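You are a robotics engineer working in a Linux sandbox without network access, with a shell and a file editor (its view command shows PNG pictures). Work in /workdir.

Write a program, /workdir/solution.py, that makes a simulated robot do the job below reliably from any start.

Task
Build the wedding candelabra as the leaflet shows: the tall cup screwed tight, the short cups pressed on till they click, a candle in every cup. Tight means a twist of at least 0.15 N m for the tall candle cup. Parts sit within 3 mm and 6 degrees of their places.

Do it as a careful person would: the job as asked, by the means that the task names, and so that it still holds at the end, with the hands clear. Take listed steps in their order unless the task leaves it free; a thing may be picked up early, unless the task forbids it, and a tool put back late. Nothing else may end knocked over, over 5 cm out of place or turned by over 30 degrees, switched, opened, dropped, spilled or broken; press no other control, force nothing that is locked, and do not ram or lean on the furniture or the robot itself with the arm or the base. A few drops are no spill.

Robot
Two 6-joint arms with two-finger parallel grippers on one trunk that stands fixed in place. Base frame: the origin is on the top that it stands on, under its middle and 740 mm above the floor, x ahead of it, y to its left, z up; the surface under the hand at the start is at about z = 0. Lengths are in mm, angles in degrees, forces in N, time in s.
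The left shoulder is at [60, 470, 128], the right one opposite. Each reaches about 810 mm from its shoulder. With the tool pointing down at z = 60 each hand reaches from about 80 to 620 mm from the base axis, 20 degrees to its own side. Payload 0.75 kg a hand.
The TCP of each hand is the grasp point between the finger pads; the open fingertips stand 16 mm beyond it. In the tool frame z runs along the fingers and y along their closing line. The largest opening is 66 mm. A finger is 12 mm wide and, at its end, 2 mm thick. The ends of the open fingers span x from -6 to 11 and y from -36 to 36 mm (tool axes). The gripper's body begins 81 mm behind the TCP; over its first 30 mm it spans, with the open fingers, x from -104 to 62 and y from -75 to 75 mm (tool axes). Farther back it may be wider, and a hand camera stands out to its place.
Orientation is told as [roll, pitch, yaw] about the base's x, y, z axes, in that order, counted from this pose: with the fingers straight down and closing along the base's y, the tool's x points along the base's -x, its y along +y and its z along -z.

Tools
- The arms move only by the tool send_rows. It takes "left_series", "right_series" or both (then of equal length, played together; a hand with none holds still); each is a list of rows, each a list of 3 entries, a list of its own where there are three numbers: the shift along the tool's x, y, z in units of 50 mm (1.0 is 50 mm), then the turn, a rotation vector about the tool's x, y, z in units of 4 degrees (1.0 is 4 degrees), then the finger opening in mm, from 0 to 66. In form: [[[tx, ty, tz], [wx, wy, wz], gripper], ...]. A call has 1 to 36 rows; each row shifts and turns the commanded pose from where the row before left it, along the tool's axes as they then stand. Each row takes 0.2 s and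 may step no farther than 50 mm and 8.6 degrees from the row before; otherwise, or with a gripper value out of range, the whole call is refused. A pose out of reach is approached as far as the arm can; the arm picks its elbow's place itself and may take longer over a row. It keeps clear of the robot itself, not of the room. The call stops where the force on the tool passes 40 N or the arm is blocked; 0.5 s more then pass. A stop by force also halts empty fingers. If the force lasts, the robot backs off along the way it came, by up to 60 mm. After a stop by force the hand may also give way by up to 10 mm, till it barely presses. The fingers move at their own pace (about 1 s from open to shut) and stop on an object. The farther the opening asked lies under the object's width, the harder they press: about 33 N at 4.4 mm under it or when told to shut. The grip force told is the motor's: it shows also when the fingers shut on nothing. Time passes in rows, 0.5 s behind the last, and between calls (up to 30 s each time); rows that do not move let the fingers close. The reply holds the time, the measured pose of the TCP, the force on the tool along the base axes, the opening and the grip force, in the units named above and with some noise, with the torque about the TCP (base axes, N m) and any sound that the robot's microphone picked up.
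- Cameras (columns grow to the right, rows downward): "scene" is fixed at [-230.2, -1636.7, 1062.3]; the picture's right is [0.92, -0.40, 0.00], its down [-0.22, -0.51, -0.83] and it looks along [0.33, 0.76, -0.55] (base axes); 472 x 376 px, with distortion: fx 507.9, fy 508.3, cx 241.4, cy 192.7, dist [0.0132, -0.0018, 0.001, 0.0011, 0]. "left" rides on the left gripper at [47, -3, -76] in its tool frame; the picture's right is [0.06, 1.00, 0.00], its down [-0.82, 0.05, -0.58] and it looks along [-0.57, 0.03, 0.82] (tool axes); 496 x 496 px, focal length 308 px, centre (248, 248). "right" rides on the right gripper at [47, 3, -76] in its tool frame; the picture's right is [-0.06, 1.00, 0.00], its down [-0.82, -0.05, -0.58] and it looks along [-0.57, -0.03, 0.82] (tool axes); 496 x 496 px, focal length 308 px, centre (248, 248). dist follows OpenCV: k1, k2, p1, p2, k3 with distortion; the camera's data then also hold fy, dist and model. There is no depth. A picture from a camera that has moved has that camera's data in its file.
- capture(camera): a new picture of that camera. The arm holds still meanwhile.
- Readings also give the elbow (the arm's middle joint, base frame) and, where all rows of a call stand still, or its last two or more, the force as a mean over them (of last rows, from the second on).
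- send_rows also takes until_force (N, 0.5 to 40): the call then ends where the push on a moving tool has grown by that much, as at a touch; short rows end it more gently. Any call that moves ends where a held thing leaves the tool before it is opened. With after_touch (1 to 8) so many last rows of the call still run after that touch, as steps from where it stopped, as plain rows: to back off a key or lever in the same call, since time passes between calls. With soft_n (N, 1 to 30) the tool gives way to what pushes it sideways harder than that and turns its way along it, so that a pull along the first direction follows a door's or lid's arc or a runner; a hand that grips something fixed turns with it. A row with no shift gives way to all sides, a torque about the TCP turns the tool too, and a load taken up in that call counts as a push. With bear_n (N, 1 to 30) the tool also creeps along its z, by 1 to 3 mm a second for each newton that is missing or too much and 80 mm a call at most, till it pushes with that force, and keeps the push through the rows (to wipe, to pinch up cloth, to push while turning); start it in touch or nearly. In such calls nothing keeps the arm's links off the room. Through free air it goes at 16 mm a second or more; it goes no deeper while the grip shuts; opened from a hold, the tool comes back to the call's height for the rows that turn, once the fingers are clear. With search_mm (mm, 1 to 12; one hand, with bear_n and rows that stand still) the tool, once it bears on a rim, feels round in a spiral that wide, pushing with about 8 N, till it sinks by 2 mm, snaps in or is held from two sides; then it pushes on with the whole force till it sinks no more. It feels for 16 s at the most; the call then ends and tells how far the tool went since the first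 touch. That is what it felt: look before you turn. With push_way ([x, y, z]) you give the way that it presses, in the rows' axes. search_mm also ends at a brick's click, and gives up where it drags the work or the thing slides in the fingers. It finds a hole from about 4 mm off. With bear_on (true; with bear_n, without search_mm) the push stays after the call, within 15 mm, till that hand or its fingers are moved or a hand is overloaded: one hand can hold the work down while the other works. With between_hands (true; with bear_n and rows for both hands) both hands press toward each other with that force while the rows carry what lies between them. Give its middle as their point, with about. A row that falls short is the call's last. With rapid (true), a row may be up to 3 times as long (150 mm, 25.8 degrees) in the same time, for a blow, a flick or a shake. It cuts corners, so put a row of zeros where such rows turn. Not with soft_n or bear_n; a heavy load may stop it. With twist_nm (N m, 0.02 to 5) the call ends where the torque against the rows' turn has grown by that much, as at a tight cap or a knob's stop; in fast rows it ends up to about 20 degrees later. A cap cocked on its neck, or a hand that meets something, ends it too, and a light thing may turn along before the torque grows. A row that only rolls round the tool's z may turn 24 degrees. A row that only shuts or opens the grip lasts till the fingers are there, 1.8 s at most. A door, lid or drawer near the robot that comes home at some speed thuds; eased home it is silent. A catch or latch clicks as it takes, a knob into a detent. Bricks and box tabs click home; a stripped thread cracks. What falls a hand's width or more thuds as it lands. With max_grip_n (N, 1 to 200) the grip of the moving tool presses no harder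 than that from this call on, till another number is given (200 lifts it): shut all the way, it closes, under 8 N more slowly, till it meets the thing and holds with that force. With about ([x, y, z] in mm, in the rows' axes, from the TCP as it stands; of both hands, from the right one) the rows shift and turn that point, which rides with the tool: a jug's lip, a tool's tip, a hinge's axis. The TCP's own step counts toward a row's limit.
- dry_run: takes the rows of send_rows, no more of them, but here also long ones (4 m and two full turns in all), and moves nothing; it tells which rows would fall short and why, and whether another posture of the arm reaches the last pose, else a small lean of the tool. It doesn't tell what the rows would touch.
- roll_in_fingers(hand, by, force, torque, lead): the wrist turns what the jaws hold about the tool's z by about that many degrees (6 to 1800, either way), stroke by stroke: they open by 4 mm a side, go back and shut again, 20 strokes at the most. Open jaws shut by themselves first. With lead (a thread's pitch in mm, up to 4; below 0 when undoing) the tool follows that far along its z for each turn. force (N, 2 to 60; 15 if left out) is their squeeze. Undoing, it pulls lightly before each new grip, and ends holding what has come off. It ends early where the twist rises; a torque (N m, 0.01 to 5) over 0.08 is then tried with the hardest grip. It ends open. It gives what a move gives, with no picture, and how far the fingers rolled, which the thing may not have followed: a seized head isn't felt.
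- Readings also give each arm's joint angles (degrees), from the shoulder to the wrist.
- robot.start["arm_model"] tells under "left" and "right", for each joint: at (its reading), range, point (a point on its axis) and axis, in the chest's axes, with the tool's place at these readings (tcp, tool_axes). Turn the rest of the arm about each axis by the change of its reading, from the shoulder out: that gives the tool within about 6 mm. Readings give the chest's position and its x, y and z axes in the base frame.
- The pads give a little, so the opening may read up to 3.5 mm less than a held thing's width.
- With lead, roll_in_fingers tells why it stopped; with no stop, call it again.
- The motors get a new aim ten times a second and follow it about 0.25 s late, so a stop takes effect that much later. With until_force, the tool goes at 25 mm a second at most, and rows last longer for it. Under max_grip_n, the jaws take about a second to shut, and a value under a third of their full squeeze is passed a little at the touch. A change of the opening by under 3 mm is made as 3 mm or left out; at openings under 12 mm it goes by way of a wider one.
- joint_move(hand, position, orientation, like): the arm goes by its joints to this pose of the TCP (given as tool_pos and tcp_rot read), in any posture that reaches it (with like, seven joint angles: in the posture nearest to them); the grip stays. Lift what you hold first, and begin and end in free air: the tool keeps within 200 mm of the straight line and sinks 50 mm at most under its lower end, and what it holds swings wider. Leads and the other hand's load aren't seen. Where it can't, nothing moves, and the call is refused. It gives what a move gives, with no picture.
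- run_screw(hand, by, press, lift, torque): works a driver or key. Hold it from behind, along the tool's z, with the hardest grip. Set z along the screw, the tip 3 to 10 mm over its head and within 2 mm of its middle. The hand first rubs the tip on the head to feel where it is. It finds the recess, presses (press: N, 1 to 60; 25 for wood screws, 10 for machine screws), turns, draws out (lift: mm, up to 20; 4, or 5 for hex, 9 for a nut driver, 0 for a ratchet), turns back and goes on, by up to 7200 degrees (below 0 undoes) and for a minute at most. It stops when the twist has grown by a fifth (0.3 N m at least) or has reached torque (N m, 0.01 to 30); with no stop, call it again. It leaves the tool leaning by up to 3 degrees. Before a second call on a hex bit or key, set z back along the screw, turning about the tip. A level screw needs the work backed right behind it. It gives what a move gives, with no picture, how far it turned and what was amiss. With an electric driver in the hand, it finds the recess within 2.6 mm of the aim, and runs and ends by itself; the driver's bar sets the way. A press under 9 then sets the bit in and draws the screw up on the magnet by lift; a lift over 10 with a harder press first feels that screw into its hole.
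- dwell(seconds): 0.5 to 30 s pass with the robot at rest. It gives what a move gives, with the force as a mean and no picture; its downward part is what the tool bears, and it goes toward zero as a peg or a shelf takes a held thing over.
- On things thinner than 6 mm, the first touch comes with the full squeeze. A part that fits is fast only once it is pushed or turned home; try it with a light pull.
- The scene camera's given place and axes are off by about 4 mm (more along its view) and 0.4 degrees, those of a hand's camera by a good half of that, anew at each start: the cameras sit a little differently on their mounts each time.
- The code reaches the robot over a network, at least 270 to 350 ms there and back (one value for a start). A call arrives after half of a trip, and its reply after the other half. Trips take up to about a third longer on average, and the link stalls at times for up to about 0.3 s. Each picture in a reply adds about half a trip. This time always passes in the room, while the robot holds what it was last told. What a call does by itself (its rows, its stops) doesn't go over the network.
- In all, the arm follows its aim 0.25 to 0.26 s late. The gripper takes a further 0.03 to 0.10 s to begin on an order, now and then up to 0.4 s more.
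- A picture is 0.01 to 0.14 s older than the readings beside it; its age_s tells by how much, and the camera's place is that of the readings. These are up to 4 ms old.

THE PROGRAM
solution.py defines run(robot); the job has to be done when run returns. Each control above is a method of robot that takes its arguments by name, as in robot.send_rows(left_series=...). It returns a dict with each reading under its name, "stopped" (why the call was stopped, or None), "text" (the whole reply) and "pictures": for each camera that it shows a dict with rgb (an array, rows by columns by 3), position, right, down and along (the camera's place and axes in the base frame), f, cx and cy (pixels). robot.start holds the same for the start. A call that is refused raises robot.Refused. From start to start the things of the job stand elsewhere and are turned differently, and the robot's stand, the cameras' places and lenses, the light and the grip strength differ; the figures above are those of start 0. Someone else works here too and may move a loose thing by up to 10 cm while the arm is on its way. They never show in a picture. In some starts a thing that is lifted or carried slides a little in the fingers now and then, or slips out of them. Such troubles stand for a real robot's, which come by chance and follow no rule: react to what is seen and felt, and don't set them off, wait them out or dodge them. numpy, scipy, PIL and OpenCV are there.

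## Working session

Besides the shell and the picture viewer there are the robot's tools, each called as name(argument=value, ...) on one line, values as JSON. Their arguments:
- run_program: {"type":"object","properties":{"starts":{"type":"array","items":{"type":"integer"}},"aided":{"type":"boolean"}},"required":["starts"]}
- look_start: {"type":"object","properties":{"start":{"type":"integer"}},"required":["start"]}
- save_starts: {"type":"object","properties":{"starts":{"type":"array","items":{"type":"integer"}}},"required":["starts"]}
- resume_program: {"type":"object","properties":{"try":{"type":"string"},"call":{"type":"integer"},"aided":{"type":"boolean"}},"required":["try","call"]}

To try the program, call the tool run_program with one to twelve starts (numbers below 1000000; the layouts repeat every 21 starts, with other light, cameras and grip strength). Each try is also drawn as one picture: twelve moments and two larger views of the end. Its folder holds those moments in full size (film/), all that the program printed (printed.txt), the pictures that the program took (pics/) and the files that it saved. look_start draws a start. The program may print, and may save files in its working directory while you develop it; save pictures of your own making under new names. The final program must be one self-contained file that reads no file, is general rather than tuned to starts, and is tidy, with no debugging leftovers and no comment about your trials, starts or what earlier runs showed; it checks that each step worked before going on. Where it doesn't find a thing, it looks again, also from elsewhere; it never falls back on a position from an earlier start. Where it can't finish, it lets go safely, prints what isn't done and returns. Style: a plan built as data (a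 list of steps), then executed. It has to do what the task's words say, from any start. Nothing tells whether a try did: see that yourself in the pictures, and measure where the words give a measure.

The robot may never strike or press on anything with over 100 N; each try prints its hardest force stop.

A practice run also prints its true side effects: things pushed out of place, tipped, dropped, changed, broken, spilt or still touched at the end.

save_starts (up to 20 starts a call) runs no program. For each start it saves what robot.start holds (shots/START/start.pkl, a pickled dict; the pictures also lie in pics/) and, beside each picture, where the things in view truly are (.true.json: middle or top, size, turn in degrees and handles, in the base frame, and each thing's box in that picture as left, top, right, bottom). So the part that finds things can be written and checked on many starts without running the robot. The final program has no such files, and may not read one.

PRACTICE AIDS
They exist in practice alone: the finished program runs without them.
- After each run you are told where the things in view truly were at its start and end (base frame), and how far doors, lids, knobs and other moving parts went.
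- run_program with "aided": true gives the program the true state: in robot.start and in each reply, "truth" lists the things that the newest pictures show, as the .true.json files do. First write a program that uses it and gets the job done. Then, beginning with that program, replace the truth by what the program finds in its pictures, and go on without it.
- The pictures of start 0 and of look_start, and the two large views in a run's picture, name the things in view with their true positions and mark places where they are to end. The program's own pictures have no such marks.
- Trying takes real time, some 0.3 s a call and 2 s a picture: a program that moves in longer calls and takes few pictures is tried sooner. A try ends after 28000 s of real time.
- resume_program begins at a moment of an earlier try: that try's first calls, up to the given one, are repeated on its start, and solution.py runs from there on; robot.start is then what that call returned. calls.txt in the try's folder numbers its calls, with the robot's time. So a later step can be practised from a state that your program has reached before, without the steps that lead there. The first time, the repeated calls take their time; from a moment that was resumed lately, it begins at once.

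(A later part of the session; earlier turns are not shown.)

```bash
cd /workdir; cat src/60_bench.py src/70_grips.py
```

```text
# ---------------------------------------------------------------- what stands on the table

PARTS = {RING: 1, CROSSPIECE: 1, COLUMN: 1, TALL_CUP: 1, SHORT_CUP: 4, DISH: 4, CANDLE: 5}
BRASS = (SHORT_CUP, TALL_CUP, COLUMN)
ROBOT_BULK = [(*at[:2], radius, top) for at in SHOULDER.values() for radius, top in ((105, 22), (62, 160))]
ROBOT_BULK.append((0, 0, 48, 600))
# azimuth and radius about the shoulder, and tilt: from there the cameras see the whole work place
STATIONS = {"right": [(-75, 250, -20), (-25, 250, -20), (25, 250, -20), (70, 250, -20), (75, 400, -5), (50, 420, -5),
                      (25, 420, -5), (0, 400, -5), (-30, 400, -5)],
            "left": [(-30, 300, -10), (-55, 300, -15), (-78, 300, -10), (-75, 440, -5), (-55, 440, -5), (-35, 440, -5)]}
PARKED = {"right": (-20, 300, 280, 0, 0, 0), "left": (10, 300, 280, 0, 0, 0)}
# yaw, tilt, distance and roll of views round a point
NEAR_ORBIT = [(0, 0, 290, 0), (45, 0, 300, 0), (80, 10, 290, 0), (40, 30, 350, 0), (0, 35, 390, 0), (-40, 30, 350, 0),
              (-80, 10, 290, 0), (-45, -10, 290, 0), (0, -20, 280, 0), (0, 5, 320, 20), (0, 5, 320, -20)]
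OVERVIEW = [(20, 20, 300, 0), (-20, 20, 300, 0), (0, 35, 320, 0)]
FAR_ORBIT = [(0, 35, 430, 0), (20, 40, 470, 0), (-20, 40, 470, 0), (0, 48, 580, 0), (15, 45, 560, 0), (-15, 45, 560, 0)]


def hand_balls(gap):
    """Balls (x, y, z, radius) in the tool frame that together fill the hand; the fingers' ends come first."""
    balls = []
    for z in (15, 8, 0, -10, -20, -32, -45, -58):
        radius = min(1 + (16 - z) / 4, 11)
        for x in np.linspace(-2 - 0.37 * (16 - z) + radius, 9 + 0.18 * (16 - z) - radius, 3):
            balls += [(x, sign * (gap / 2 + radius), z, radius) for sign in (-1, 1)]
    balls += [(x, y, -96, 15) for x in (-22, 0, 22) for y in range(-60, 61, 20)]
    balls += [(x, y, -96, 15) for x in (-45, -67, -89) for y in (-20, 0, 20)]
    balls += [(52, y, -84, 22) for y in (-10, 10)]
    return np.array(balls + [(0, 0, z, 42) for z in (-130, -165, -200)])


def looking_at(side, point, yaw, tilt, distance, roll):
    azimuth = polar(side, shift(*point))[0]
    return (shift(*point) @ tool_axes(azimuth + yaw, tilt) @ turn("x", roll)
            @ shift(0.23 * distance - 47, 0, 76 - 0.973 * distance))


class Clutter:
    """Whatever else stands about, as the distance to it from any point."""
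    CELL, LOW, SIZE = 5.0, np.array([-250.0, -900.0, 0.0]), (210, 320, 80)

    def __init__(self, points, things):
        for x, y, radius, top in np.vstack([thing.bulk for thing in things] + [ROBOT_BULK]):
            points = points[(norm(points[:, :2] - (x, y)) > radius + 14) | (points[:, 2] > top + 30)]
        cells = np.int32((points - self.LOW) / self.CELL)
        cells = cells[((cells >= (0, 0, 4)) & (cells < self.SIZE)).all(1)]
        filled = np.zeros(self.SIZE, bool)
        filled[tuple(cells.T)] = True
        labels, _ = ndimage.label(ndimage.binary_dilation(filled), np.ones((3, 3, 3)))
        filled &= (np.bincount(labels[filled], minlength=1) >= 35)[labels]
        self.points = self.LOW + (np.argwhere(filled) + 0.5) * self.CELL
        levels = np.arange(self.SIZE[2])
        filled = levels < ndimage.grey_closing((filled * (levels + 1)).max(2), 7)[..., None]
        filled[0, 0, 0] = True
        self.distances = np.float32(ndimage.distance_transform_edt(~filled) - 0.5) * self.CELL

    def distance(self, points):
        cells = np.int32((points - self.LOW) / self.CELL).clip(0, np.array(self.SIZE) - 1)
        return self.distances[tuple(np.moveaxis(cells, -1, 0))]


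class Bench:
    """The arms, the things that they know of, and the ways between them."""

    def __init__(self, robot):
        self.arms = {side: Arm(robot, side) for side in SHOULDER}
        self.things, self.lost, self.mounted = [], [], {}
        self.plinth = self.clutter = self.spots = None

    @property
    def holder(self):
        return next((arm for arm in self.arms.values() if arm.held), None)

    def built(self, shape):
        return next((thing for thing in self.things if thing.placed and thing.shape is shape), None)

    def missing(self, shape):
        return PARTS[shape] - sum(thing.shape is shape for thing in self.things)

    def seat(self, step):
        """Where a step's part belongs; once the crosspiece is on, that is reckoned from it."""
        cross = self.built(CROSSPIECE)
        return (squared(cross.pose, self.plinth.pose) if cross else self.plinth.pose) @ step.seat

    def lose(self, thing):
        self.things.remove(thing)
        self.lost.append(thing)
        self.mounted = {step: other for step, other in self.mounted.items() if other is not thing}

    def loose(self, shape):
        return [thing for thing in self.things if thing.shape is shape and not thing.placed]

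    def standing(self, *left_out):
        held = [arm.held for arm in self.arms.values()]
        return [thing for thing in self.things if thing not in held and thing not in left_out]

    # ---- room

    def room(self, arm, poses, gap, things, carried=None, bulk=()):
        """For each tool pose, how far the hand, the forearm and what is carried stay from everything."""
        balls = hand_balls(gap)
        if carried:
            points = apply(carried.pose, carried.shape.underside)
            balls = np.vstack([balls, np.c_[points, np.zeros(len(points))]])
        centres = np.einsum("nij,mj->nmi", poses[:, :3, :3], balls[:, :3]) + poses[:, None, :3, 3]
        waist, shoulder = np.degrees(inverse(arm.side, poses).T[:2])
        elbow = (turn("z", waist) @ turn("y", shoulder))[:, :3, :3] @ (ELBOW_OFFSET, 0, UPPER_ARM) + SHOULDER[arm.side]
        wrist = poses[:, :3, 3] - HAND * poses[:, :3, 2]
        forearm = wrist[:, None] + (elbow - wrist)[:, None] * np.array([0.15, 0.3, 0.45, 0.6])[:, None]
        centres, radii = np.hstack([centres, forearm]), np.r_[balls[:, 3], [32] * 4]
        x, y, z = np.moveaxis(centres, -1, 0)
        room = z + 16 * (np.arange(len(radii)) < 24)
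        if self.clutter:
            room = np.minimum(room, self.clutter.distance(centres))
        for u, v, radius, top in np.vstack([thing.bulk for thing in things] + [ROBOT_BULK] + list(bulk)):
            room = np.minimum(room, np.hypot(np.maximum(np.hypot(x - u, y - v) - radius, 0), np.maximum(z - top, 0)))
        return (room - radii).min(1)

    def free_spots(self, shape, wanted, bulk=(), most=10):
        """Bare places on the table for a part, the roomiest ones near the wanted point first."""
        taken = np.vstack([thing.bulk for thing in self.standing()] + [ROBOT_BULK] + list(bulk))
        room = np.minimum((norm(self.spots[:, None] - taken[:, :2]) - taken[:, 2]).min(1),
                          self.clutter.distance(np.c_[self.spots, np.full(len(self.spots), 10.0)]))
        room -= max(np.hypot(x, y) + radius for x, y, radius, _ in shape.bulk)
        merit = np.where(room > 5, np.minimum(room, 60) - 0.15 * norm(self.spots - wanted), -np.inf)
        for _ in range(most):
            if merit.max() > -np.inf:
                spot = self.spots[merit.argmax()]
                merit[norm(self.spots - spot) < 30] = -np.inf
                yield shift(*spot)

    def route(self, arm, start, goal, gap, things, carried=None):
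        """Corners (polar values) of a way with room to spare: up, in, round the shoulder, out and down."""
        def way_up(values, height, radius):
            """Straight up as far as the arm reaches, along the edge of its reach to the height, in to the radius."""
            upward = np.linspace(values, np.r_[values[:2], max(values[2], height), values[3:]], 40)
            inward = np.linspace(upward[-1], np.r_[values[0], 300, upward[-1, 2:]], 40)
            up = upward[max(np.argmin(np.r_[arm.reaches(from_polar(arm.side, upward)), False]) - 1, 0)]
            top = inward[arm.reaches(from_polar(arm.side, inward)).argmax()]
            return [up, top, np.r_[top[0], np.clip(top[1], 170, radius), top[2:]]]

        start, end = polar(arm.side, start), polar(arm.side, goal)
        best_room, best = 4.0, None
        ways = sorted(product([0] + list(range(100, 401, 40)), (900, 480, 400, 320)),
                      key=lambda way: max(way[0], start[2], end[2]) + max(max(start[1], end[1]) - way[1], 0))
        for way in ways:
            corners = way_up(start, *way) + way_up(end, *way)[::-1]
            poses = np.vstack([sweep(arm.side, a, b, 14) for a, b in zip(corners, corners[1:])])
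            if (arm.reaches(poses) | (norm(poses[:, :3, 3] - goal[:3, 3]) < 1)).all():
                room = self.room(arm, poses, gap, things, carried).min()
                if room > best_room:
                    best_room, best = room, [start] + corners + [end]
                if room > 22:
                    break
        return best

    def travel(self, arm, goal):
        for other in self.arms.values():
            if other is not arm:
                self.park(other)
        self.go(arm, goal)

    def park(self, arm):
        parked = from_polar(arm.side, PARKED[arm.side])
        if norm(arm.goal[:3, 3] - parked[:3, 3]) > 150:
            self.go(arm, parked)

    def go(self, arm, goal):
        corners = self.route(arm, arm.goal, goal, max(arm.gap, arm.opening), self.standing(), arm.held)
        if corners is None:
            raise Trouble(f"the {arm.side} arm finds no clear way")
        legs = [sweep(arm.side, a, b, 26 if arm.held else 33, eased=True) for a, b in zip(corners, corners[1:])
                if norm(b - a) > 0.01]
        arm.lag = arm.lag / 2
        arm.follow(np.vstack(legs + [goal[None]]))

    def views_from(self, arm, poses):
        views = []
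        for pose in poses:
            if arm.reaches(pose) and self.room(arm, pose[None], OPEN, self.standing())[0] > 30:
                self.travel(arm, pose)
                views.append(arm.look())
        return views

    # ---- finding things

    def pairs(self, arm, turned=0.0):
        """Two views side by side from each of the arm's stations."""
        stations = [from_polar(arm.side, (azimuth + turned, radius, 265, 0, tilt, 0))
                    for azimuth, radius, tilt in STATIONS[arm.side]]
        pairs = [self.views_from(arm, [station @ shift(y=-20), station @ shift(y=20)]) for station in stations]
        return [pair for pair in pairs if len(pair) == 2]

    def orbit(self, arm, point, views, lowest=200):
        poses = [looking_at(arm.side, point, *view) for view in views]
        return self.views_from(arm, [pose for pose in poses if pose[2, 3] > lowest])

    def survey(self):
        """Calibrates the arms, and finds the plinth, the parts and what else is in the way."""
        right, left = self.arms["right"], self.arms["left"]
        pairs = self.pairs(right)
        found = [spot for view, _ in pairs for spot in Mosaic([view], TABLE_LOW, TABLE_HIGH).spot(SLAB, 1, least=0.45)]
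        if not found:
            raise Trouble("the plinth is not to be seen")
        plinth = Thing(SLAB, squared(max(found, key=lambda spot: spot[1])[0], np.eye(4)), placed=True)
        views = self.orbit(right, np.r_[plinth.xy, PLINTH_TOP], NEAR_ORBIT)
        left_pairs = self.pairs(left)
        views += self.orbit(left, np.r_[plinth.xy, PLINTH_TOP], FAR_ORBIT)
        dishes = Mosaic([view for view, _ in left_pairs], (60, -100), (400, 260)).spot(DISH, 3, least=0.6)
        for pose, _ in sorted(dishes, key=lambda spot: norm(spot[0][:2, 3] - (200, 200)))[:1]:
            views += self.orbit(left, pose[:3, 3] + (0, 0, 35), NEAR_ORBIT, lowest=225)
        pairs += left_pairs
        views += [view for pair in pairs for view in pair]
        calibrate(views, plinth)
        for arm in self.arms.values():
            arm.goal = arm.true_pose(arm.aim)
        self.plinth, self.things = plinth, [plinth]
        mosaic = Mosaic(views, TABLE_LOW, TABLE_HIGH)
        self.add_parts(mosaic)
        candles = np.array([candle.xy for candle in self.loose(CANDLE)])
        if len(candles) > 1:
            x, y = np.linalg.svd(candles - candles.mean(0))[2][0]
            self.things.append(Thing(RACK, shift(*candles.mean(0)) @ turn("z", np.degrees(np.arctan2(y, x)))))
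        self.clutter = Clutter(np.vstack([stereo_points(*pair) for pair in pairs]), self.things)
        wood = ndimage.uniform_filter(mosaic.layer("wood", 0.0), 25)
        spots = mosaic.grid[::8, ::8][wood[::8, ::8] > 0.6]
        self.spots = spots[(abs(spots - (300, plinth.xy[1] / 2 - 100)) < (190, 330)).all(1)]
        self.search()

    def resight_stand(self):
        """Measures anew how the plinth stands, with all that is on it."""
        def move_to(pose):
            motion = pose @ inv(self.plinth.pose)
            for thing in self.things:
                if thing.placed:
                    thing.pose = motion @ thing.pose

        def refit(thing):
            return fit(thing.shape, thing.pose, views, (3, 3, 0, 0, 0, 3), self.standing(thing))

        known, marker = self.plinth.pose, self.built(RING) or self.plinth
        views = self.orbit(self.arms["right"], np.r_[self.plinth.xy, 80], OVERVIEW)
        found = [refit(self.plinth)]
        for pose, _ in Mosaic(views, marker.xy - 220, marker.xy + 220).spot(marker.shape, 1, marker.pose[2, 3]):
            move_to(squared(pose, known))
            found.append(refit(self.plinth))
        pose, quality = max(found, key=lambda result: result[1])
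        move_to(pose if quality > 0.35 else known)
        cross = self.built(CROSSPIECE)
        if cross:
            pose, quality = refit(cross)
            cross.pose = pose if quality > 0.45 else cross.pose

    def search(self):
        """Looks for missing parts: round the places where they were last seen, then all over the table."""
        known = list(self.things)
        while self.lost:
            last = self.lost.pop().xy
            views = self.orbit(self.arms["left" if last[1] > 60 else "right"], np.r_[last, 10], NEAR_ORBIT[:9:2])
            self.add_parts(Mosaic(views, last - 170, last + 170))
        if any(map(self.missing, PARTS)):
            pairs = [pair for arm in self.arms.values() for pair in self.pairs(arm, turned=-10)]
            self.add_parts(Mosaic([view for pair in pairs for view in pair], TABLE_LOW, TABLE_HIGH))
        self.clutter = Clutter(self.clutter.points, [thing for thing in self.things if thing not in known])

    def add_parts(self, mosaic):
        """Adds the parts that the views show standing and that are not yet known."""
        def is_new(pose):
            return all(norm(pose[:2, 3] - thing.xy) > 15 for thing in self.standing())

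        for shape in filter(self.missing, PARTS):
            found = []
            for base in (RACK_FLOOR, 0) if shape is CANDLE else (0,):
                for guess, _ in mosaic.spot(shape, 20, base, 0.15 if shape is CANDLE else 0.5):
                    if is_new(guess):
                        views = nearest_views(mosaic.views, shape, guess)
                        fits = {kind: fit(kind, guess, views, (4, 4, 0, 0, 0, 3 * bool(shape.period)))
                                for kind in (BRASS if shape in BRASS else [shape])}
                        if max(fits, key=lambda kind: fits[kind][1]) is shape and fits[shape][1] > 0.5:
                            found.append(fits[shape])
            for pose, _ in sorted(found, key=lambda result: -result[1]):
                if self.missing(shape) and is_new(pose):
                    self.things.append(Thing(shape, pose))
# ---------------------------------------------------------------- choosing grips

PAD = 3.5       # the middle of the finger pads lies this far along the tool's x
SQUEEZE = {RING: 25, COLUMN: 40, CROSSPIECE: 40, TALL_CUP: 40, DISH: 20, SHORT_CUP: 40, CANDLE: 20}
# the tilts at which a part can be held, the best one first
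TILTS = {RING: (15, 0, 30), COLUMN: (15, 0, 30, 45), CROSSPIECE: (10, 0, 20), TALL_CUP: (0, 15, 30, 45),
         DISH: (15, 0, 30, 42), SHORT_CUP: (10, 0, 20, 30, 45), CANDLE: (30, 15, 22, 38, 45)}


@dataclass
class Move:
    """How one arm takes a thing and sets it down."""
    thing: Thing
    arm: Arm
    grip: np.ndarray        # the tool's pose in the thing's frame
    spin: np.ndarray        # the turn about its own axis after which the grip applies to it as it lies
    place: np.ndarray
    cost: float


def opening_for(shape):
    return shape.width + 12


def release_for(shape):
    return shape.width + (5 if shape is RING else 9)


def grips_on(shape, tilts):
    """Tool poses in the part's frame, each with a cost."""
    if shape is RING:
        holds = [turn("z", rose) @ shift(ROSES[0, 0]) @ turn("z", yaw) for rose in (0, 45) for yaw in (90, 270)]
    else:
        holds = [turn("z", 45 * (shape is CROSSPIECE))]
    pad = 0 if shape is TALL_CUP else PAD
    return [(hold @ shift(z=shape.grip_height) @ tool_axes(0, tilt) @ shift(-pad), ((tilt - tilts[0]) / 22) ** 2)
            for hold in holds for tilt in tilts]


def spins_of(shape):
    return turn("z", np.arange(0, 360, shape.period or 10.0))


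def hardship(bench, arm, poses, lift, gap, things, bulk=()):
    """What it costs to work in each of these tool poses and to rise from it; endless where that can't be done."""
    costs = np.full(len(poses), np.inf)
    possible = arm.reaches(poses) & arm.reaches(shift(z=lift) @ poses) & arm.clears_foot(poses)
    if possible.any():
        poses = poses[possible]
        room = bench.room(arm, poses, gap, things, bulk=bulk)
        _, _, elbow, roll, wrist, spin = np.degrees(arm.joints_for(shift(z=lift) @ poses)).T
        strain = ((roll / 50) ** 2 + (spin / 70) ** 2 + (np.maximum(52 - elbow, 0) / 10) ** 2
                  + (np.maximum(28 - wrist, 0) / 10) ** 2)
        for failed in arm.failed:
            strain += 6 * (norm((poses - failed)[:, :3] @ (50, 50, 50, 1)) < 25)
        costs[possible] = np.where((room > 1.5) & (abs(spin) < 115), strain + (np.maximum(15 - room, 0) / 5) ** 2, np.inf)
    return costs


def lift_for(shape):
    return 50 if shape is CANDLE else 40


def plan_move(bench, thing, place, entry, sides, tilts=None, bulk=()):
    """The best way for one arm to bring the thing to a place, into which it sinks by entry; None if there is none.

    The thing must also be free to be taken from among the further bulk given.
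    """
    shape, others, spins, moves = thing.shape, bench.standing(thing), spins_of(thing.shape), []
    for side, (grip, cost) in product(sides, grips_on(shape, tilts or TILTS[shape])):
        arm = bench.arms[side]
        taking = hardship(bench, arm, thing.pose @ spins @ grip, lift_for(shape), opening_for(shape), others, bulk)
        if taking.min() < np.inf:
            setting = hardship(bench, arm, place @ spins @ grip, entry + 25, release_for(shape), others, bulk)
            moves += [Move(thing, arm, grip, spins[i], place @ spins[j], cost + taking[i] + setting[j] + (side == "left"))
                      for i in np.argsort(taking)[:2] for j in np.argsort(setting)[:2]]
    for move in sorted(moves, key=lambda move: move.cost)[:8]:
        start = shift(z=lift_for(shape)) @ thing.pose @ move.spin @ move.grip
        goal = shift(z=entry + 20) @ move.place @ move.grip
        if move.cost < np.inf and bench.route(move.arm, start, goal, shape.width, others, Thing(shape, inv(move.grip))):
            return move
    return None


def plan_relay(bench, thing, place, entry, tilts=None, bulk=()):
    """The best way to bring the thing to a free spot, from which the right arm can take it on to its place."""
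    far_left = thing.xy[1] > bench.plinth.xy[1] + 90
    source, best = thing.pose, None
    for spot in bench.free_spots(thing.shape, (210, -30) if far_left else (270, bench.plinth.xy[1] - 200), bulk):
        first = plan_move(bench, thing, spot, 0, SHOULDER)
        if first:
            thing.pose = spot
            second = plan_move(bench, thing, place, entry, ["right"], tilts, bulk)
            thing.pose = source
            if second and (best is None or first.cost + second.cost < best.cost):
                best = first
                best.cost += second.cost
    return best


def easiest_turn(bench, arm, place, entry):
    """The place, turned about its axis to suit the way the arm holds the part; None if no turn will do."""
    shape = arm.held.shape
    places = place @ spins_of(shape)
    costs = hardship(bench, arm, places @ inv(arm.held.pose), entry + 15, release_for(shape), bench.standing())
    return places[costs.argmin()] if costs.min() < np.inf else None
```

```bash
cd /workdir; cat src/80_skills.py src/90_plan.py
```

```text
# ---------------------------------------------------------------- handling

# how a part may shift and turn in the fingers, in the tool's axes: as it is gripped, and when it slides
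GRIPPED, SLID = (1.5, 0.6, 1.5, 0.3, 0.6, 0.5), (4, 0.8, 6, 1.5, 8, 1.5)
FEELS = np.vstack([MIDDLE, circle(0.9, 0, 5), circle(1.8, 0, 8)])
SHAKES = np.vstack([MIDDLE, circle(1.8, 0, 4), circle(2.8, 0, 4, 45)])
TIGHT, STROKE = 0.22, 135


def lower(arm, goal, stride=6.0):
    """Brings the tool straight down through free air, in steps that correct its drift."""
    height, free = arm.goal[2, 3] - goal[2, 3], None
    for step, height in enumerate(np.linspace(height, 0, int(max(height, 0) / stride) + 2)[1:]):
        if step:
            arm.learn()
        arm.follow([shift(z=height) @ goal])
        free = arm.support if free is None else min(free, arm.support) if step > 1 else arm.support
        if arm.support > free + 9:
            raise Trouble("the hand meets something on its way down")


def rise(arm, height, stride=5.0):
    poses = shift(z=np.linspace(0, height, int(height / stride) + 2)[1:]) @ arm.goal
    arm.follow([pose for pose in poses if arm.reaches(pose)] or [arm.goal])


def close_on(bench, arm, thing, grip):
    """Comes down over a part, looks at it once more and shuts the fingers on it; grip is in the part's frame."""
    shape = thing.shape
    above = shift(z=shape.height - shape.grip_height + 35)
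    arm.failed.append(thing.pose @ grip)
    bench.travel(arm, above @ thing.pose @ grip)
    arm.set_fingers(opening_for(shape))
    pose, quality = fit(shape, thing.pose, [arm.look()], (4, 4, 0, 0, 0, 2 * bool(shape.period)), bench.standing(thing))
    if quality < 0.33:
        bench.lose(thing)
        raise Trouble(f"the {shape.name} is not where it was")
    thing.pose, grasp = pose, pose @ grip
    arm.follow([shift(z=-8) @ above @ grasp])
    arm.align(MIDDLE, grasp[:2, 3], 1.2)
    lower(arm, grasp, stride=8)
    for _ in range(3):
        if arm.miss()[2] > 1.5:
            arm.learn(1.0)
            arm.follow([grasp])
    arm.align(MIDDLE, grasp[:2, 3], 0.9)
    arm.set_fingers(0, SQUEEZE[shape])
    if not arm.grips(shape):
        arm.set_fingers(opening_for(shape))
        bench.lose(thing)
        raise Trouble(f"the fingers do not shut on the {shape.name}")
    arm.failed.pop()


def take(bench, move):
    arm, thing = move.arm, move.thing
    close_on(bench, arm, thing, move.spin @ move.grip)
    pose = inv(arm.pose) @ thing.pose @ move.spin
    thing.pose = shift(y=-apply(pose, move.grip[:3, 3])[1]) @ pose
    arm.held = thing
    rise(arm, lift_for(thing.shape), stride=4)


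def sight_held(arm):
    """Looks how the part lies in the fingers; returns the view, without the part."""
    view, thing = arm.look(), arm.held
    (pose, quality), (other, rival) = (fit(thing.shape, view.tool @ thing.pose, [view], spread, pivot=inv(thing.pose))
                                       for spread in (GRIPPED, SLID))
    if max(quality, rival) < 0.3 or not arm.grips(thing.shape):
        raise Trouble(f"the {thing.shape.name} is not seen in the fingers")
    pose = other if rival > quality + 0.1 else pose
    thing.pose = inv(view.tool) @ pose
    view.cover(thing.shape, pose)
    return view


def vantages(bench, arm, view, above, guide):
    """Two tool poses near the one above the seat, from which the camera sees the guide past the part in the hand."""
    ahead = turn("z", yaw_of(above) + 180)
    offsets = np.array(list(product((-90, -65, -40, -20, 0, 20, 40), (-100, -70, -45, -25, 0, 25, 45, 70, 100), (0, 25))), float)
    poses = shift(*apply(ahead, offsets).T) @ above
    points = apply(guide.pose, guide.shape.edges(apply(inv(guide.pose), (above @ arm.mount)[:3, 3]))[0])
    points = np.vstack([points + step for step in circle(5, 0, 4)])
    shown = np.array([view.shows(view.pixels(apply(inv(pose @ arm.mount), points))).mean() for pose in poses])
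    free = arm.reaches(poses) & (bench.room(arm, poses, arm.gap, bench.standing(), arm.held) > 12)
    merit = np.where(free, shown - norm(offsets) / 250, -np.inf)
    first = merit.argmax()
    second = np.where(norm(offsets[:, :2] - offsets[first, :2]) > 40, merit, -np.inf).argmax()
    return [poses[i] for i in (second, first) if free[i] and shown[i] > 0.3]


def sight_seat(bench, arm, step):
    """Brings the part over its place and measures that place, by the parts that guide it there."""
    def guide_at(shape, z):
        return Thing(shape, shift(*seat[:2, 3], z + seat[2, 3] - step.seat[2, 3]) @ turn("z", yaw_of(seat)))

    seat, views = bench.seat(step), []
    view = sight_held(arm)
    place = easiest_turn(bench, arm, seat, step.entry)
    if place is None:
        raise Trouble(f"the {step.shape.name} cannot be put in as it is held")
    above = shift(z=step.entry + 24) @ place @ inv(arm.held.pose)
    for pose in vantages(bench, arm, view, above, guide_at(*step.guides[0])) + [above]:
        bench.travel(arm, pose)
        views.append(sight_held(arm))
    spin, found = inv(seat) @ place, []
    for shape, z in step.guides:
        guide, spread = guide_at(shape, z), 1.0 if found else 3.5
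        pose, quality = fit(shape, guide.pose, views, (spread, spread, 0.6, 0, 0, 0), found)
        if quality < 0.35:
            raise Trouble(f"the {shape.name} is not seen where the {step.shape.name} belongs")
        seat = pose @ inv(guide.pose) @ seat
        found.append(Thing(shape, pose))
    return seat @ spin


def height_over(arm, place):
    return (arm.pose @ arm.held.pose)[2, 3] - place[2, 3]


def dip(arm, place, height, free, push):
    """Lowers the part by the shoulder alone, which keeps it from drifting; says whether it got down to the height."""
    step = -2.0 / arm.slope(LIFT, arm.held.pose[:3, 3])[2]
    arm.turn_only({LIFT: step})
    for _ in range(12):
        if height_over(arm, place) < height or arm.support > free + push:
            break
        arm.drive([arm.aim + step * np.eye(6)[LIFT]])
    return height_over(arm, place) < height


def sink(arm, place, free, push, floor=-7.0):
    """Lowers the part till it bears with the push, or to the floor; returns how far above its place it is then."""
    goal = place @ inv(arm.held.pose)
    aim = height_over(arm, place)
    while aim > floor - 12 and height_over(arm, place) > floor:
        aim -= 4.0 if aim > floor + 16 else 2.0
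        arm.follow([shift(z=aim) @ goal])
        if arm.support > free + push:
            break
    return height_over(arm, place)


def insert(arm, place, gates, rest):
    """Threads the part over or into its counterpart, which narrows at each of the gates' heights.

    It is to come to rest no higher than given.
    """
    name, bottom, goal = arm.held.shape.name, arm.held.pose[:3, 3], place @ inv(arm.held.pose)
    lower(arm, shift(z=gates[0] + 4) @ goal, stride=5)
    free = arm.support
    for gate, following in zip(gates, gates[1:] + (None,)):
        for offset in FEELS:
            arm.align(bottom, (place[:3, 3] + offset)[:2], 0.5)
            if dip(arm, place, max(gate - 3, rest), free, 5):
                break
            arm.follow([shift(z=gate + height) @ goal for height in (3, 6, 8)])
            arm.follow([shift(*offset) @ shift(z=gate + 3) @ goal])
        else:
            raise Trouble(f"the {name} does not go in")
        floor = following + 4 if following else -7
        height = sink(arm, place, free, 6, floor)
        for offset in SHAKES:
            if height < max(floor, rest):
                break
            arm.follow([shift(z=height + 6) @ goal])
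            arm.align(bottom, (place[:3, 3] + offset)[:2], 0.6, tries=3)
            height = sink(arm, shift(*offset) @ place, free, 6, floor)
        if height > max(floor, rest):
            raise Trouble(f"the {name} sticks {height:.0f} mm above its place")
    if height < floor:
        raise Trouble(f"the {name} meets nothing in its place")


def press_home(bench, cup):
    """Pushes the cup straight down with a fingertip on either side of its rim, harder and harder, till it clicks."""
    if any(arm.clicked for arm in bench.arms.values()):
        return
    arm, tips = bench.arms["right"], np.array([7.0, 0, 16])
    rim = shift(*apply(cup.pose, (0, 0, cup.shape.height)))
    goals = rim @ tool_axes(polar(arm.side, rim)[0], np.arange(6, 30, 2)) @ shift(*-tips)
    goal = goals[arm.reaches(shift(z=32) @ goals).argmax()]
    bench.travel(arm, shift(z=24) @ goal)
    arm.set_fingers(25.5)
    lower(arm, shift(z=6) @ goal)
    free = arm.support
    arm.align(tips, cup.xy, 0.6)
    for depth in range(-3, 18, 3):
        arm.follow([shift(z=-depth) @ goal])
        if arm.support > free + 5 or (depth > 0 and arm.miss()[2] > 5):
            break
    arm.aim, arm.heading = arm.joints, np.eye(6)[LIFT]
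    for push in range(6, 60, 3):
        if arm.clicked or arm.support > free + 30:
            break
        arm.drive([arm.aim], push)
        arm.learn(0.6, (ELBOW, WRIST))
    arm.turn_only({})
    arm.goal = arm.pose
    rise(arm, 35)
    if not arm.clicked:
        raise Trouble(f"the {cup.shape.name} does not click")


def screw_tight(bench, cup):
    """Turns the cup down its thread, stroke by stroke, till it bears the twist that counts as tight."""
    arm, frictions = bench.arms["right"], [0.06]
    cup.pose = shift(*cup.pose[:3, 3]) @ turn("z", polar(arm.side, cup.pose)[0])
    close_on(bench, arm, cup, shift(z=cup.shape.grip_height - 5) @ tool_axes(0))
    arm.turn_only({})
    for _ in range(14):
        arm.roll_to(STROKE, twist_nm=TIGHT)
        if np.degrees(arm.aim[ROLL]) > STROKE - 1:
            frictions.append(arm.twisting)
        elif bears_twist(arm, np.median(frictions) + TIGHT):
            cup.pose[2, 3] = POST_TOP
            return step_back(arm, cup.shape)
        arm.set_fingers(release_for(cup.shape))
        arm.roll_to(-STROKE)
        arm.set_fingers(0)
        if not arm.grips(cup.shape):
            break
    step_back(arm, cup.shape)
    raise Trouble(f"the {cup.shape.name} does not get tight")


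def bears_twist(arm, torque):
    """Turns on in small steps; says whether the twist rises to the torque."""
    for _ in range(16):
        arm.roll_to(np.degrees(arm.aim[ROLL]) + 0.5)
        if arm.twisting > torque:
            return True
    return False


def step_back(arm, shape):
    arm.turn_only({})
    arm.set_fingers(release_for(shape))
    arm.goal = arm.pose
    rise(arm, shape.height - shape.grip_height + 35)


def let_go(arm, pose):
    thing, arm.held = arm.held, None
    thing.pose = pose
    step_back(arm, thing.shape)


def set_down(bench, arm, place):
    shape = arm.held.shape
    bench.travel(arm, shift(z=35) @ place @ inv(arm.held.pose))
    with suppress(Trouble):
        sight_held(arm)
    lower(arm, shift(z=8) @ place @ inv(arm.held.pose))
    if sink(arm, place, arm.support, 3) > 3:
        raise Trouble(f"the {shape.name} does not come down on the table")
    let_go(arm, place)


def put_aside(bench, arm):
    """Sets what the arm holds down on a free spot nearby."""
    for spot in bench.free_spots(arm.held.shape, arm.pose[:2, 3], most=30):
        place = easiest_turn(bench, arm, spot, 25)
        if place is not None:
            return set_down(bench, arm, place)
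    raise Trouble(f"there is no free spot for the {arm.held.shape.name}")
# ---------------------------------------------------------------- the steps

@dataclass(eq=False)
class Step:
    name: str
    shape: Shape
    seat: np.ndarray            # where the part belongs, in the plinth's frame
    guides: list                # (shape, height) of what it is aimed at, the coarser one first
    gates: tuple                # the heights above its seat at which the way in narrows
    rest: float = 2.5           # how far above its seat it may come to rest, before it is fastened
    tilts: tuple = None         # the tilts at which it may be held, if not all will do
    prepare: Callable = None
    twirl: float = 0.0          # the turn it is given before it is let go, to start its thread
    fasten: Callable = None

    @property
    def entry(self):
        return self.gates[0]


def cheapest(moves):
    return min(filter(None, moves), key=lambda move: move.cost, default=None)


def first_step_with(shape):
    return next(step for step in PLAN if step.shape is shape)


def relay(bench, move):
    take(bench, move)
    set_down(bench, move.arm, move.place)


def make_room(bench):
    """Moves aside the parts that the hands could not take any more once the candelabra's arms are on."""
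    for thing in [thing for thing in bench.things if thing.shape in (TALL_CUP, DISH, SHORT_CUP, CANDLE)]:
        shape, step = thing.shape, first_step_with(thing.shape)
        last = max(i for i, other in enumerate(PLAN) if other.shape is (SHORT_CUP if shape is CANDLE else shape))
        bulk = [Thing(other.shape, bench.seat(other)).bulk for other in PLAN[:last + 1] if other not in bench.mounted]
        costs = [hardship(bench, arm, thing.pose @ spins_of(shape) @ grip, lift_for(shape), opening_for(shape),
                          bench.standing(thing), bulk).min() + cost
                 for arm in bench.arms.values() for grip, cost in grips_on(shape, step.tilts or TILTS[shape])]
        if min(costs) > (8 if shape is CANDLE else 4):
            move = plan_relay(bench, thing, bench.seat(step), step.entry, step.tilts, bulk[:1])
            if move:
                relay(bench, move)


def clear_round(bench, thing):
    """Moves away a close neighbour of a part that no hand can get at."""
    neighbours = [other for shape in PARTS for other in bench.loose(shape) if 0 < norm(other.xy - thing.xy) < 150]
    for other in sorted(neighbours, key=lambda other: norm(other.xy - thing.xy)):
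        step = first_step_with(other.shape)
        move = plan_relay(bench, other, bench.seat(step), step.entry, step.tilts, [(*thing.xy, 110, 0)])
        if move:
            return relay(bench, move)


def fetch(bench, step):
    """Takes up a part for the step; one that is badly placed for it is first brought to a better spot."""
    def direct(things):
        return cheapest(plan_move(bench, thing, bench.seat(step), step.entry, SHOULDER, step.tilts) for thing in things)

    things = bench.loose(step.shape)
    if not things:
        raise Trouble(f"no {step.shape.name} is to be seen")
    move = direct(things)
    if move is None or move.cost > 8:
        detour = cheapest(plan_relay(bench, thing, bench.seat(step), step.entry, step.tilts) for thing in things[:2])
        if detour and (move is None or detour.cost + 3 < move.cost):
            relay(bench, detour)
            move = direct([detour.thing])
    if move is None:
        clear_round(bench, things[0])
        raise Trouble(f"no hand can bring a {step.shape.name} to its place")
    take(bench, move)


def put_in(bench, arm, step):
    thing = arm.held
    place = sight_seat(bench, arm, step)
    for other in bench.arms.values():
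        other.clicked = False
    insert(arm, place, step.gates, step.rest)
    pose = shift(z=max(height_over(arm, place) - 1, 0)) @ place
    if step.twirl:
        arm.turn_only({})
        arm.roll_to(step.twirl)
    bench.mounted[step], thing.placed = thing, True
    let_go(arm, pose)


def confirm(bench, thing):
    """Looks whether a part stands in its place: from where the nearer hand is, and failing that from above."""
    arm = min(bench.arms.values(), key=lambda arm: norm(arm.pose[:2, 3] - thing.xy))
    for look in (lambda: [arm.look()], lambda: bench.orbit(bench.arms["right"], np.r_[thing.xy, 110], OVERVIEW)):
        spread = (1.2, 1.2, 1.2, 0, 0, 2 * bool(thing.shape.period))
        pose, quality = fit(thing.shape, thing.pose, look(), spread, bench.standing(thing))
        if quality > 0.4:
            thing.pose = pose
            return
    bench.lose(thing)
    raise Trouble(f"the {thing.shape.name} is not seen in its place")


def mount(bench, step):
    """Does what is left to do of a step."""
    if step not in bench.mounted:
        if not bench.holder:
            if step.prepare:
                step.prepare(bench)
            fetch(bench, step)
        put_in(bench, bench.holder, step)
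    confirm(bench, bench.mounted[step])
    if step.fasten:
        step.fasten(bench, bench.mounted[step])
        confirm(bench, bench.mounted[step])


def back_off(bench):
    """After trouble: notes whether a part has left the fingers, and lifts the hands."""
    for arm in bench.arms.values():
        if arm.held:
            arm.set_fingers(0)
            if arm.gap < 10:
                arm.held.pose = arm.pose
                bench.lose(arm.held)
                arm.held = None
        elif arm.opening < 10 < arm.gap:
            arm.set_fingers(arm.gap + 9)
        arm.goal = arm.pose
        rise(arm, max(230 - arm.goal[2, 3], 0))


def carry_out(bench, step):
    """Tries a step till it is done. A part that is still held gets one more try before all is looked at anew."""
    for attempt in range(7):
        try:
            if attempt:
                back_off(bench)
                if not (attempt % 2 and bench.holder and bench.holder.held.shape is step.shape):
                    if bench.holder:
                        put_aside(bench, bench.holder)
                    bench.resight_stand()
                    bench.search()
            return mount(bench, step)
        except Trouble as trouble:
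            print(f"{step.name}: {trouble}")
    raise Trouble(f"the {step.name} cannot be put in its place")


# ---------------------------------------------------------------- the plan

HUB = POST_TOP - 14
ARMS = {name: shift(*ARM_ENDS[i]) for name, i in (("far", 0), ("left", 1), ("right", 3), ("near", 2))}
CUPS = [(name, end, SHORT_CUP, HUB + STEP_TOP) for name, end in ARMS.items()]
CUPS.insert(2, ("middle", shift(), TALL_CUP, POST_TOP))
PLAN = [
    Step("rose ring", RING, shift(z=PLINTH_TOP), [(POST, 0)], (STUD_TOP - PLINTH_TOP, 8)),
    Step("column", COLUMN, shift(z=DOME_TOP), [(POST, 0)], (STUD_TOP - DOME_TOP, POST_TOP - DOME_TOP)),
    Step("crosspiece", CROSSPIECE, shift(z=HUB), [(COLUMN, DOME_TOP), (POST, 0)], (STUD_TOP - HUB, POST_TOP - HUB),
         prepare=make_room),
    Step("tall cup", TALL_CUP, shift(z=POST_TOP), [(CROSSPIECE, HUB)], (STUD_TOP - POST_TOP,), rest=10, tilts=(0,),
         prepare=Bench.resight_stand, twirl=STROKE, fasten=screw_tight),
    *[Step(f"{name} drip dish", DISH, end @ shift(z=HUB + PAN_TOP), [(ARM_END, HUB)],
           (PIN_TOP - PAN_TOP, STEP_TOP - PAN_TOP), prepare=Bench.resight_stand if name == "far" else None)
      for name, end in ARMS.items()],
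    *[Step(f"{name} short cup", SHORT_CUP, end @ shift(z=HUB + STEP_TOP), [(DISH, HUB + PAN_TOP), (ARM_END, HUB)],
           (PIN_TOP - STEP_TOP,), rest=7, tilts=(10, 0, 20), fasten=press_home) for name, end in ARMS.items()],
    *[Step(f"{name} candle", CANDLE, end @ shift(z=z + cup.height - 22), [(cup, z)], (22,))
      for name, end, cup, z in CUPS],
]


def run(robot):
    bench, steps = Bench(robot), list(PLAN)
    try:
        bench.survey()
        while steps:
            carry_out(bench, steps[0])
            steps.pop(0)
    except Trouble as trouble:
        print(f"Giving up: {trouble}. Not done: {', '.join(step.name for step in steps)}.")
        with suppress(Trouble):
            back_off(bench)
            if bench.holder:
                put_aside(bench, bench.holder)
    for arm in bench.arms.values():
        with suppress(Trouble):
            bench.park(arm)
```

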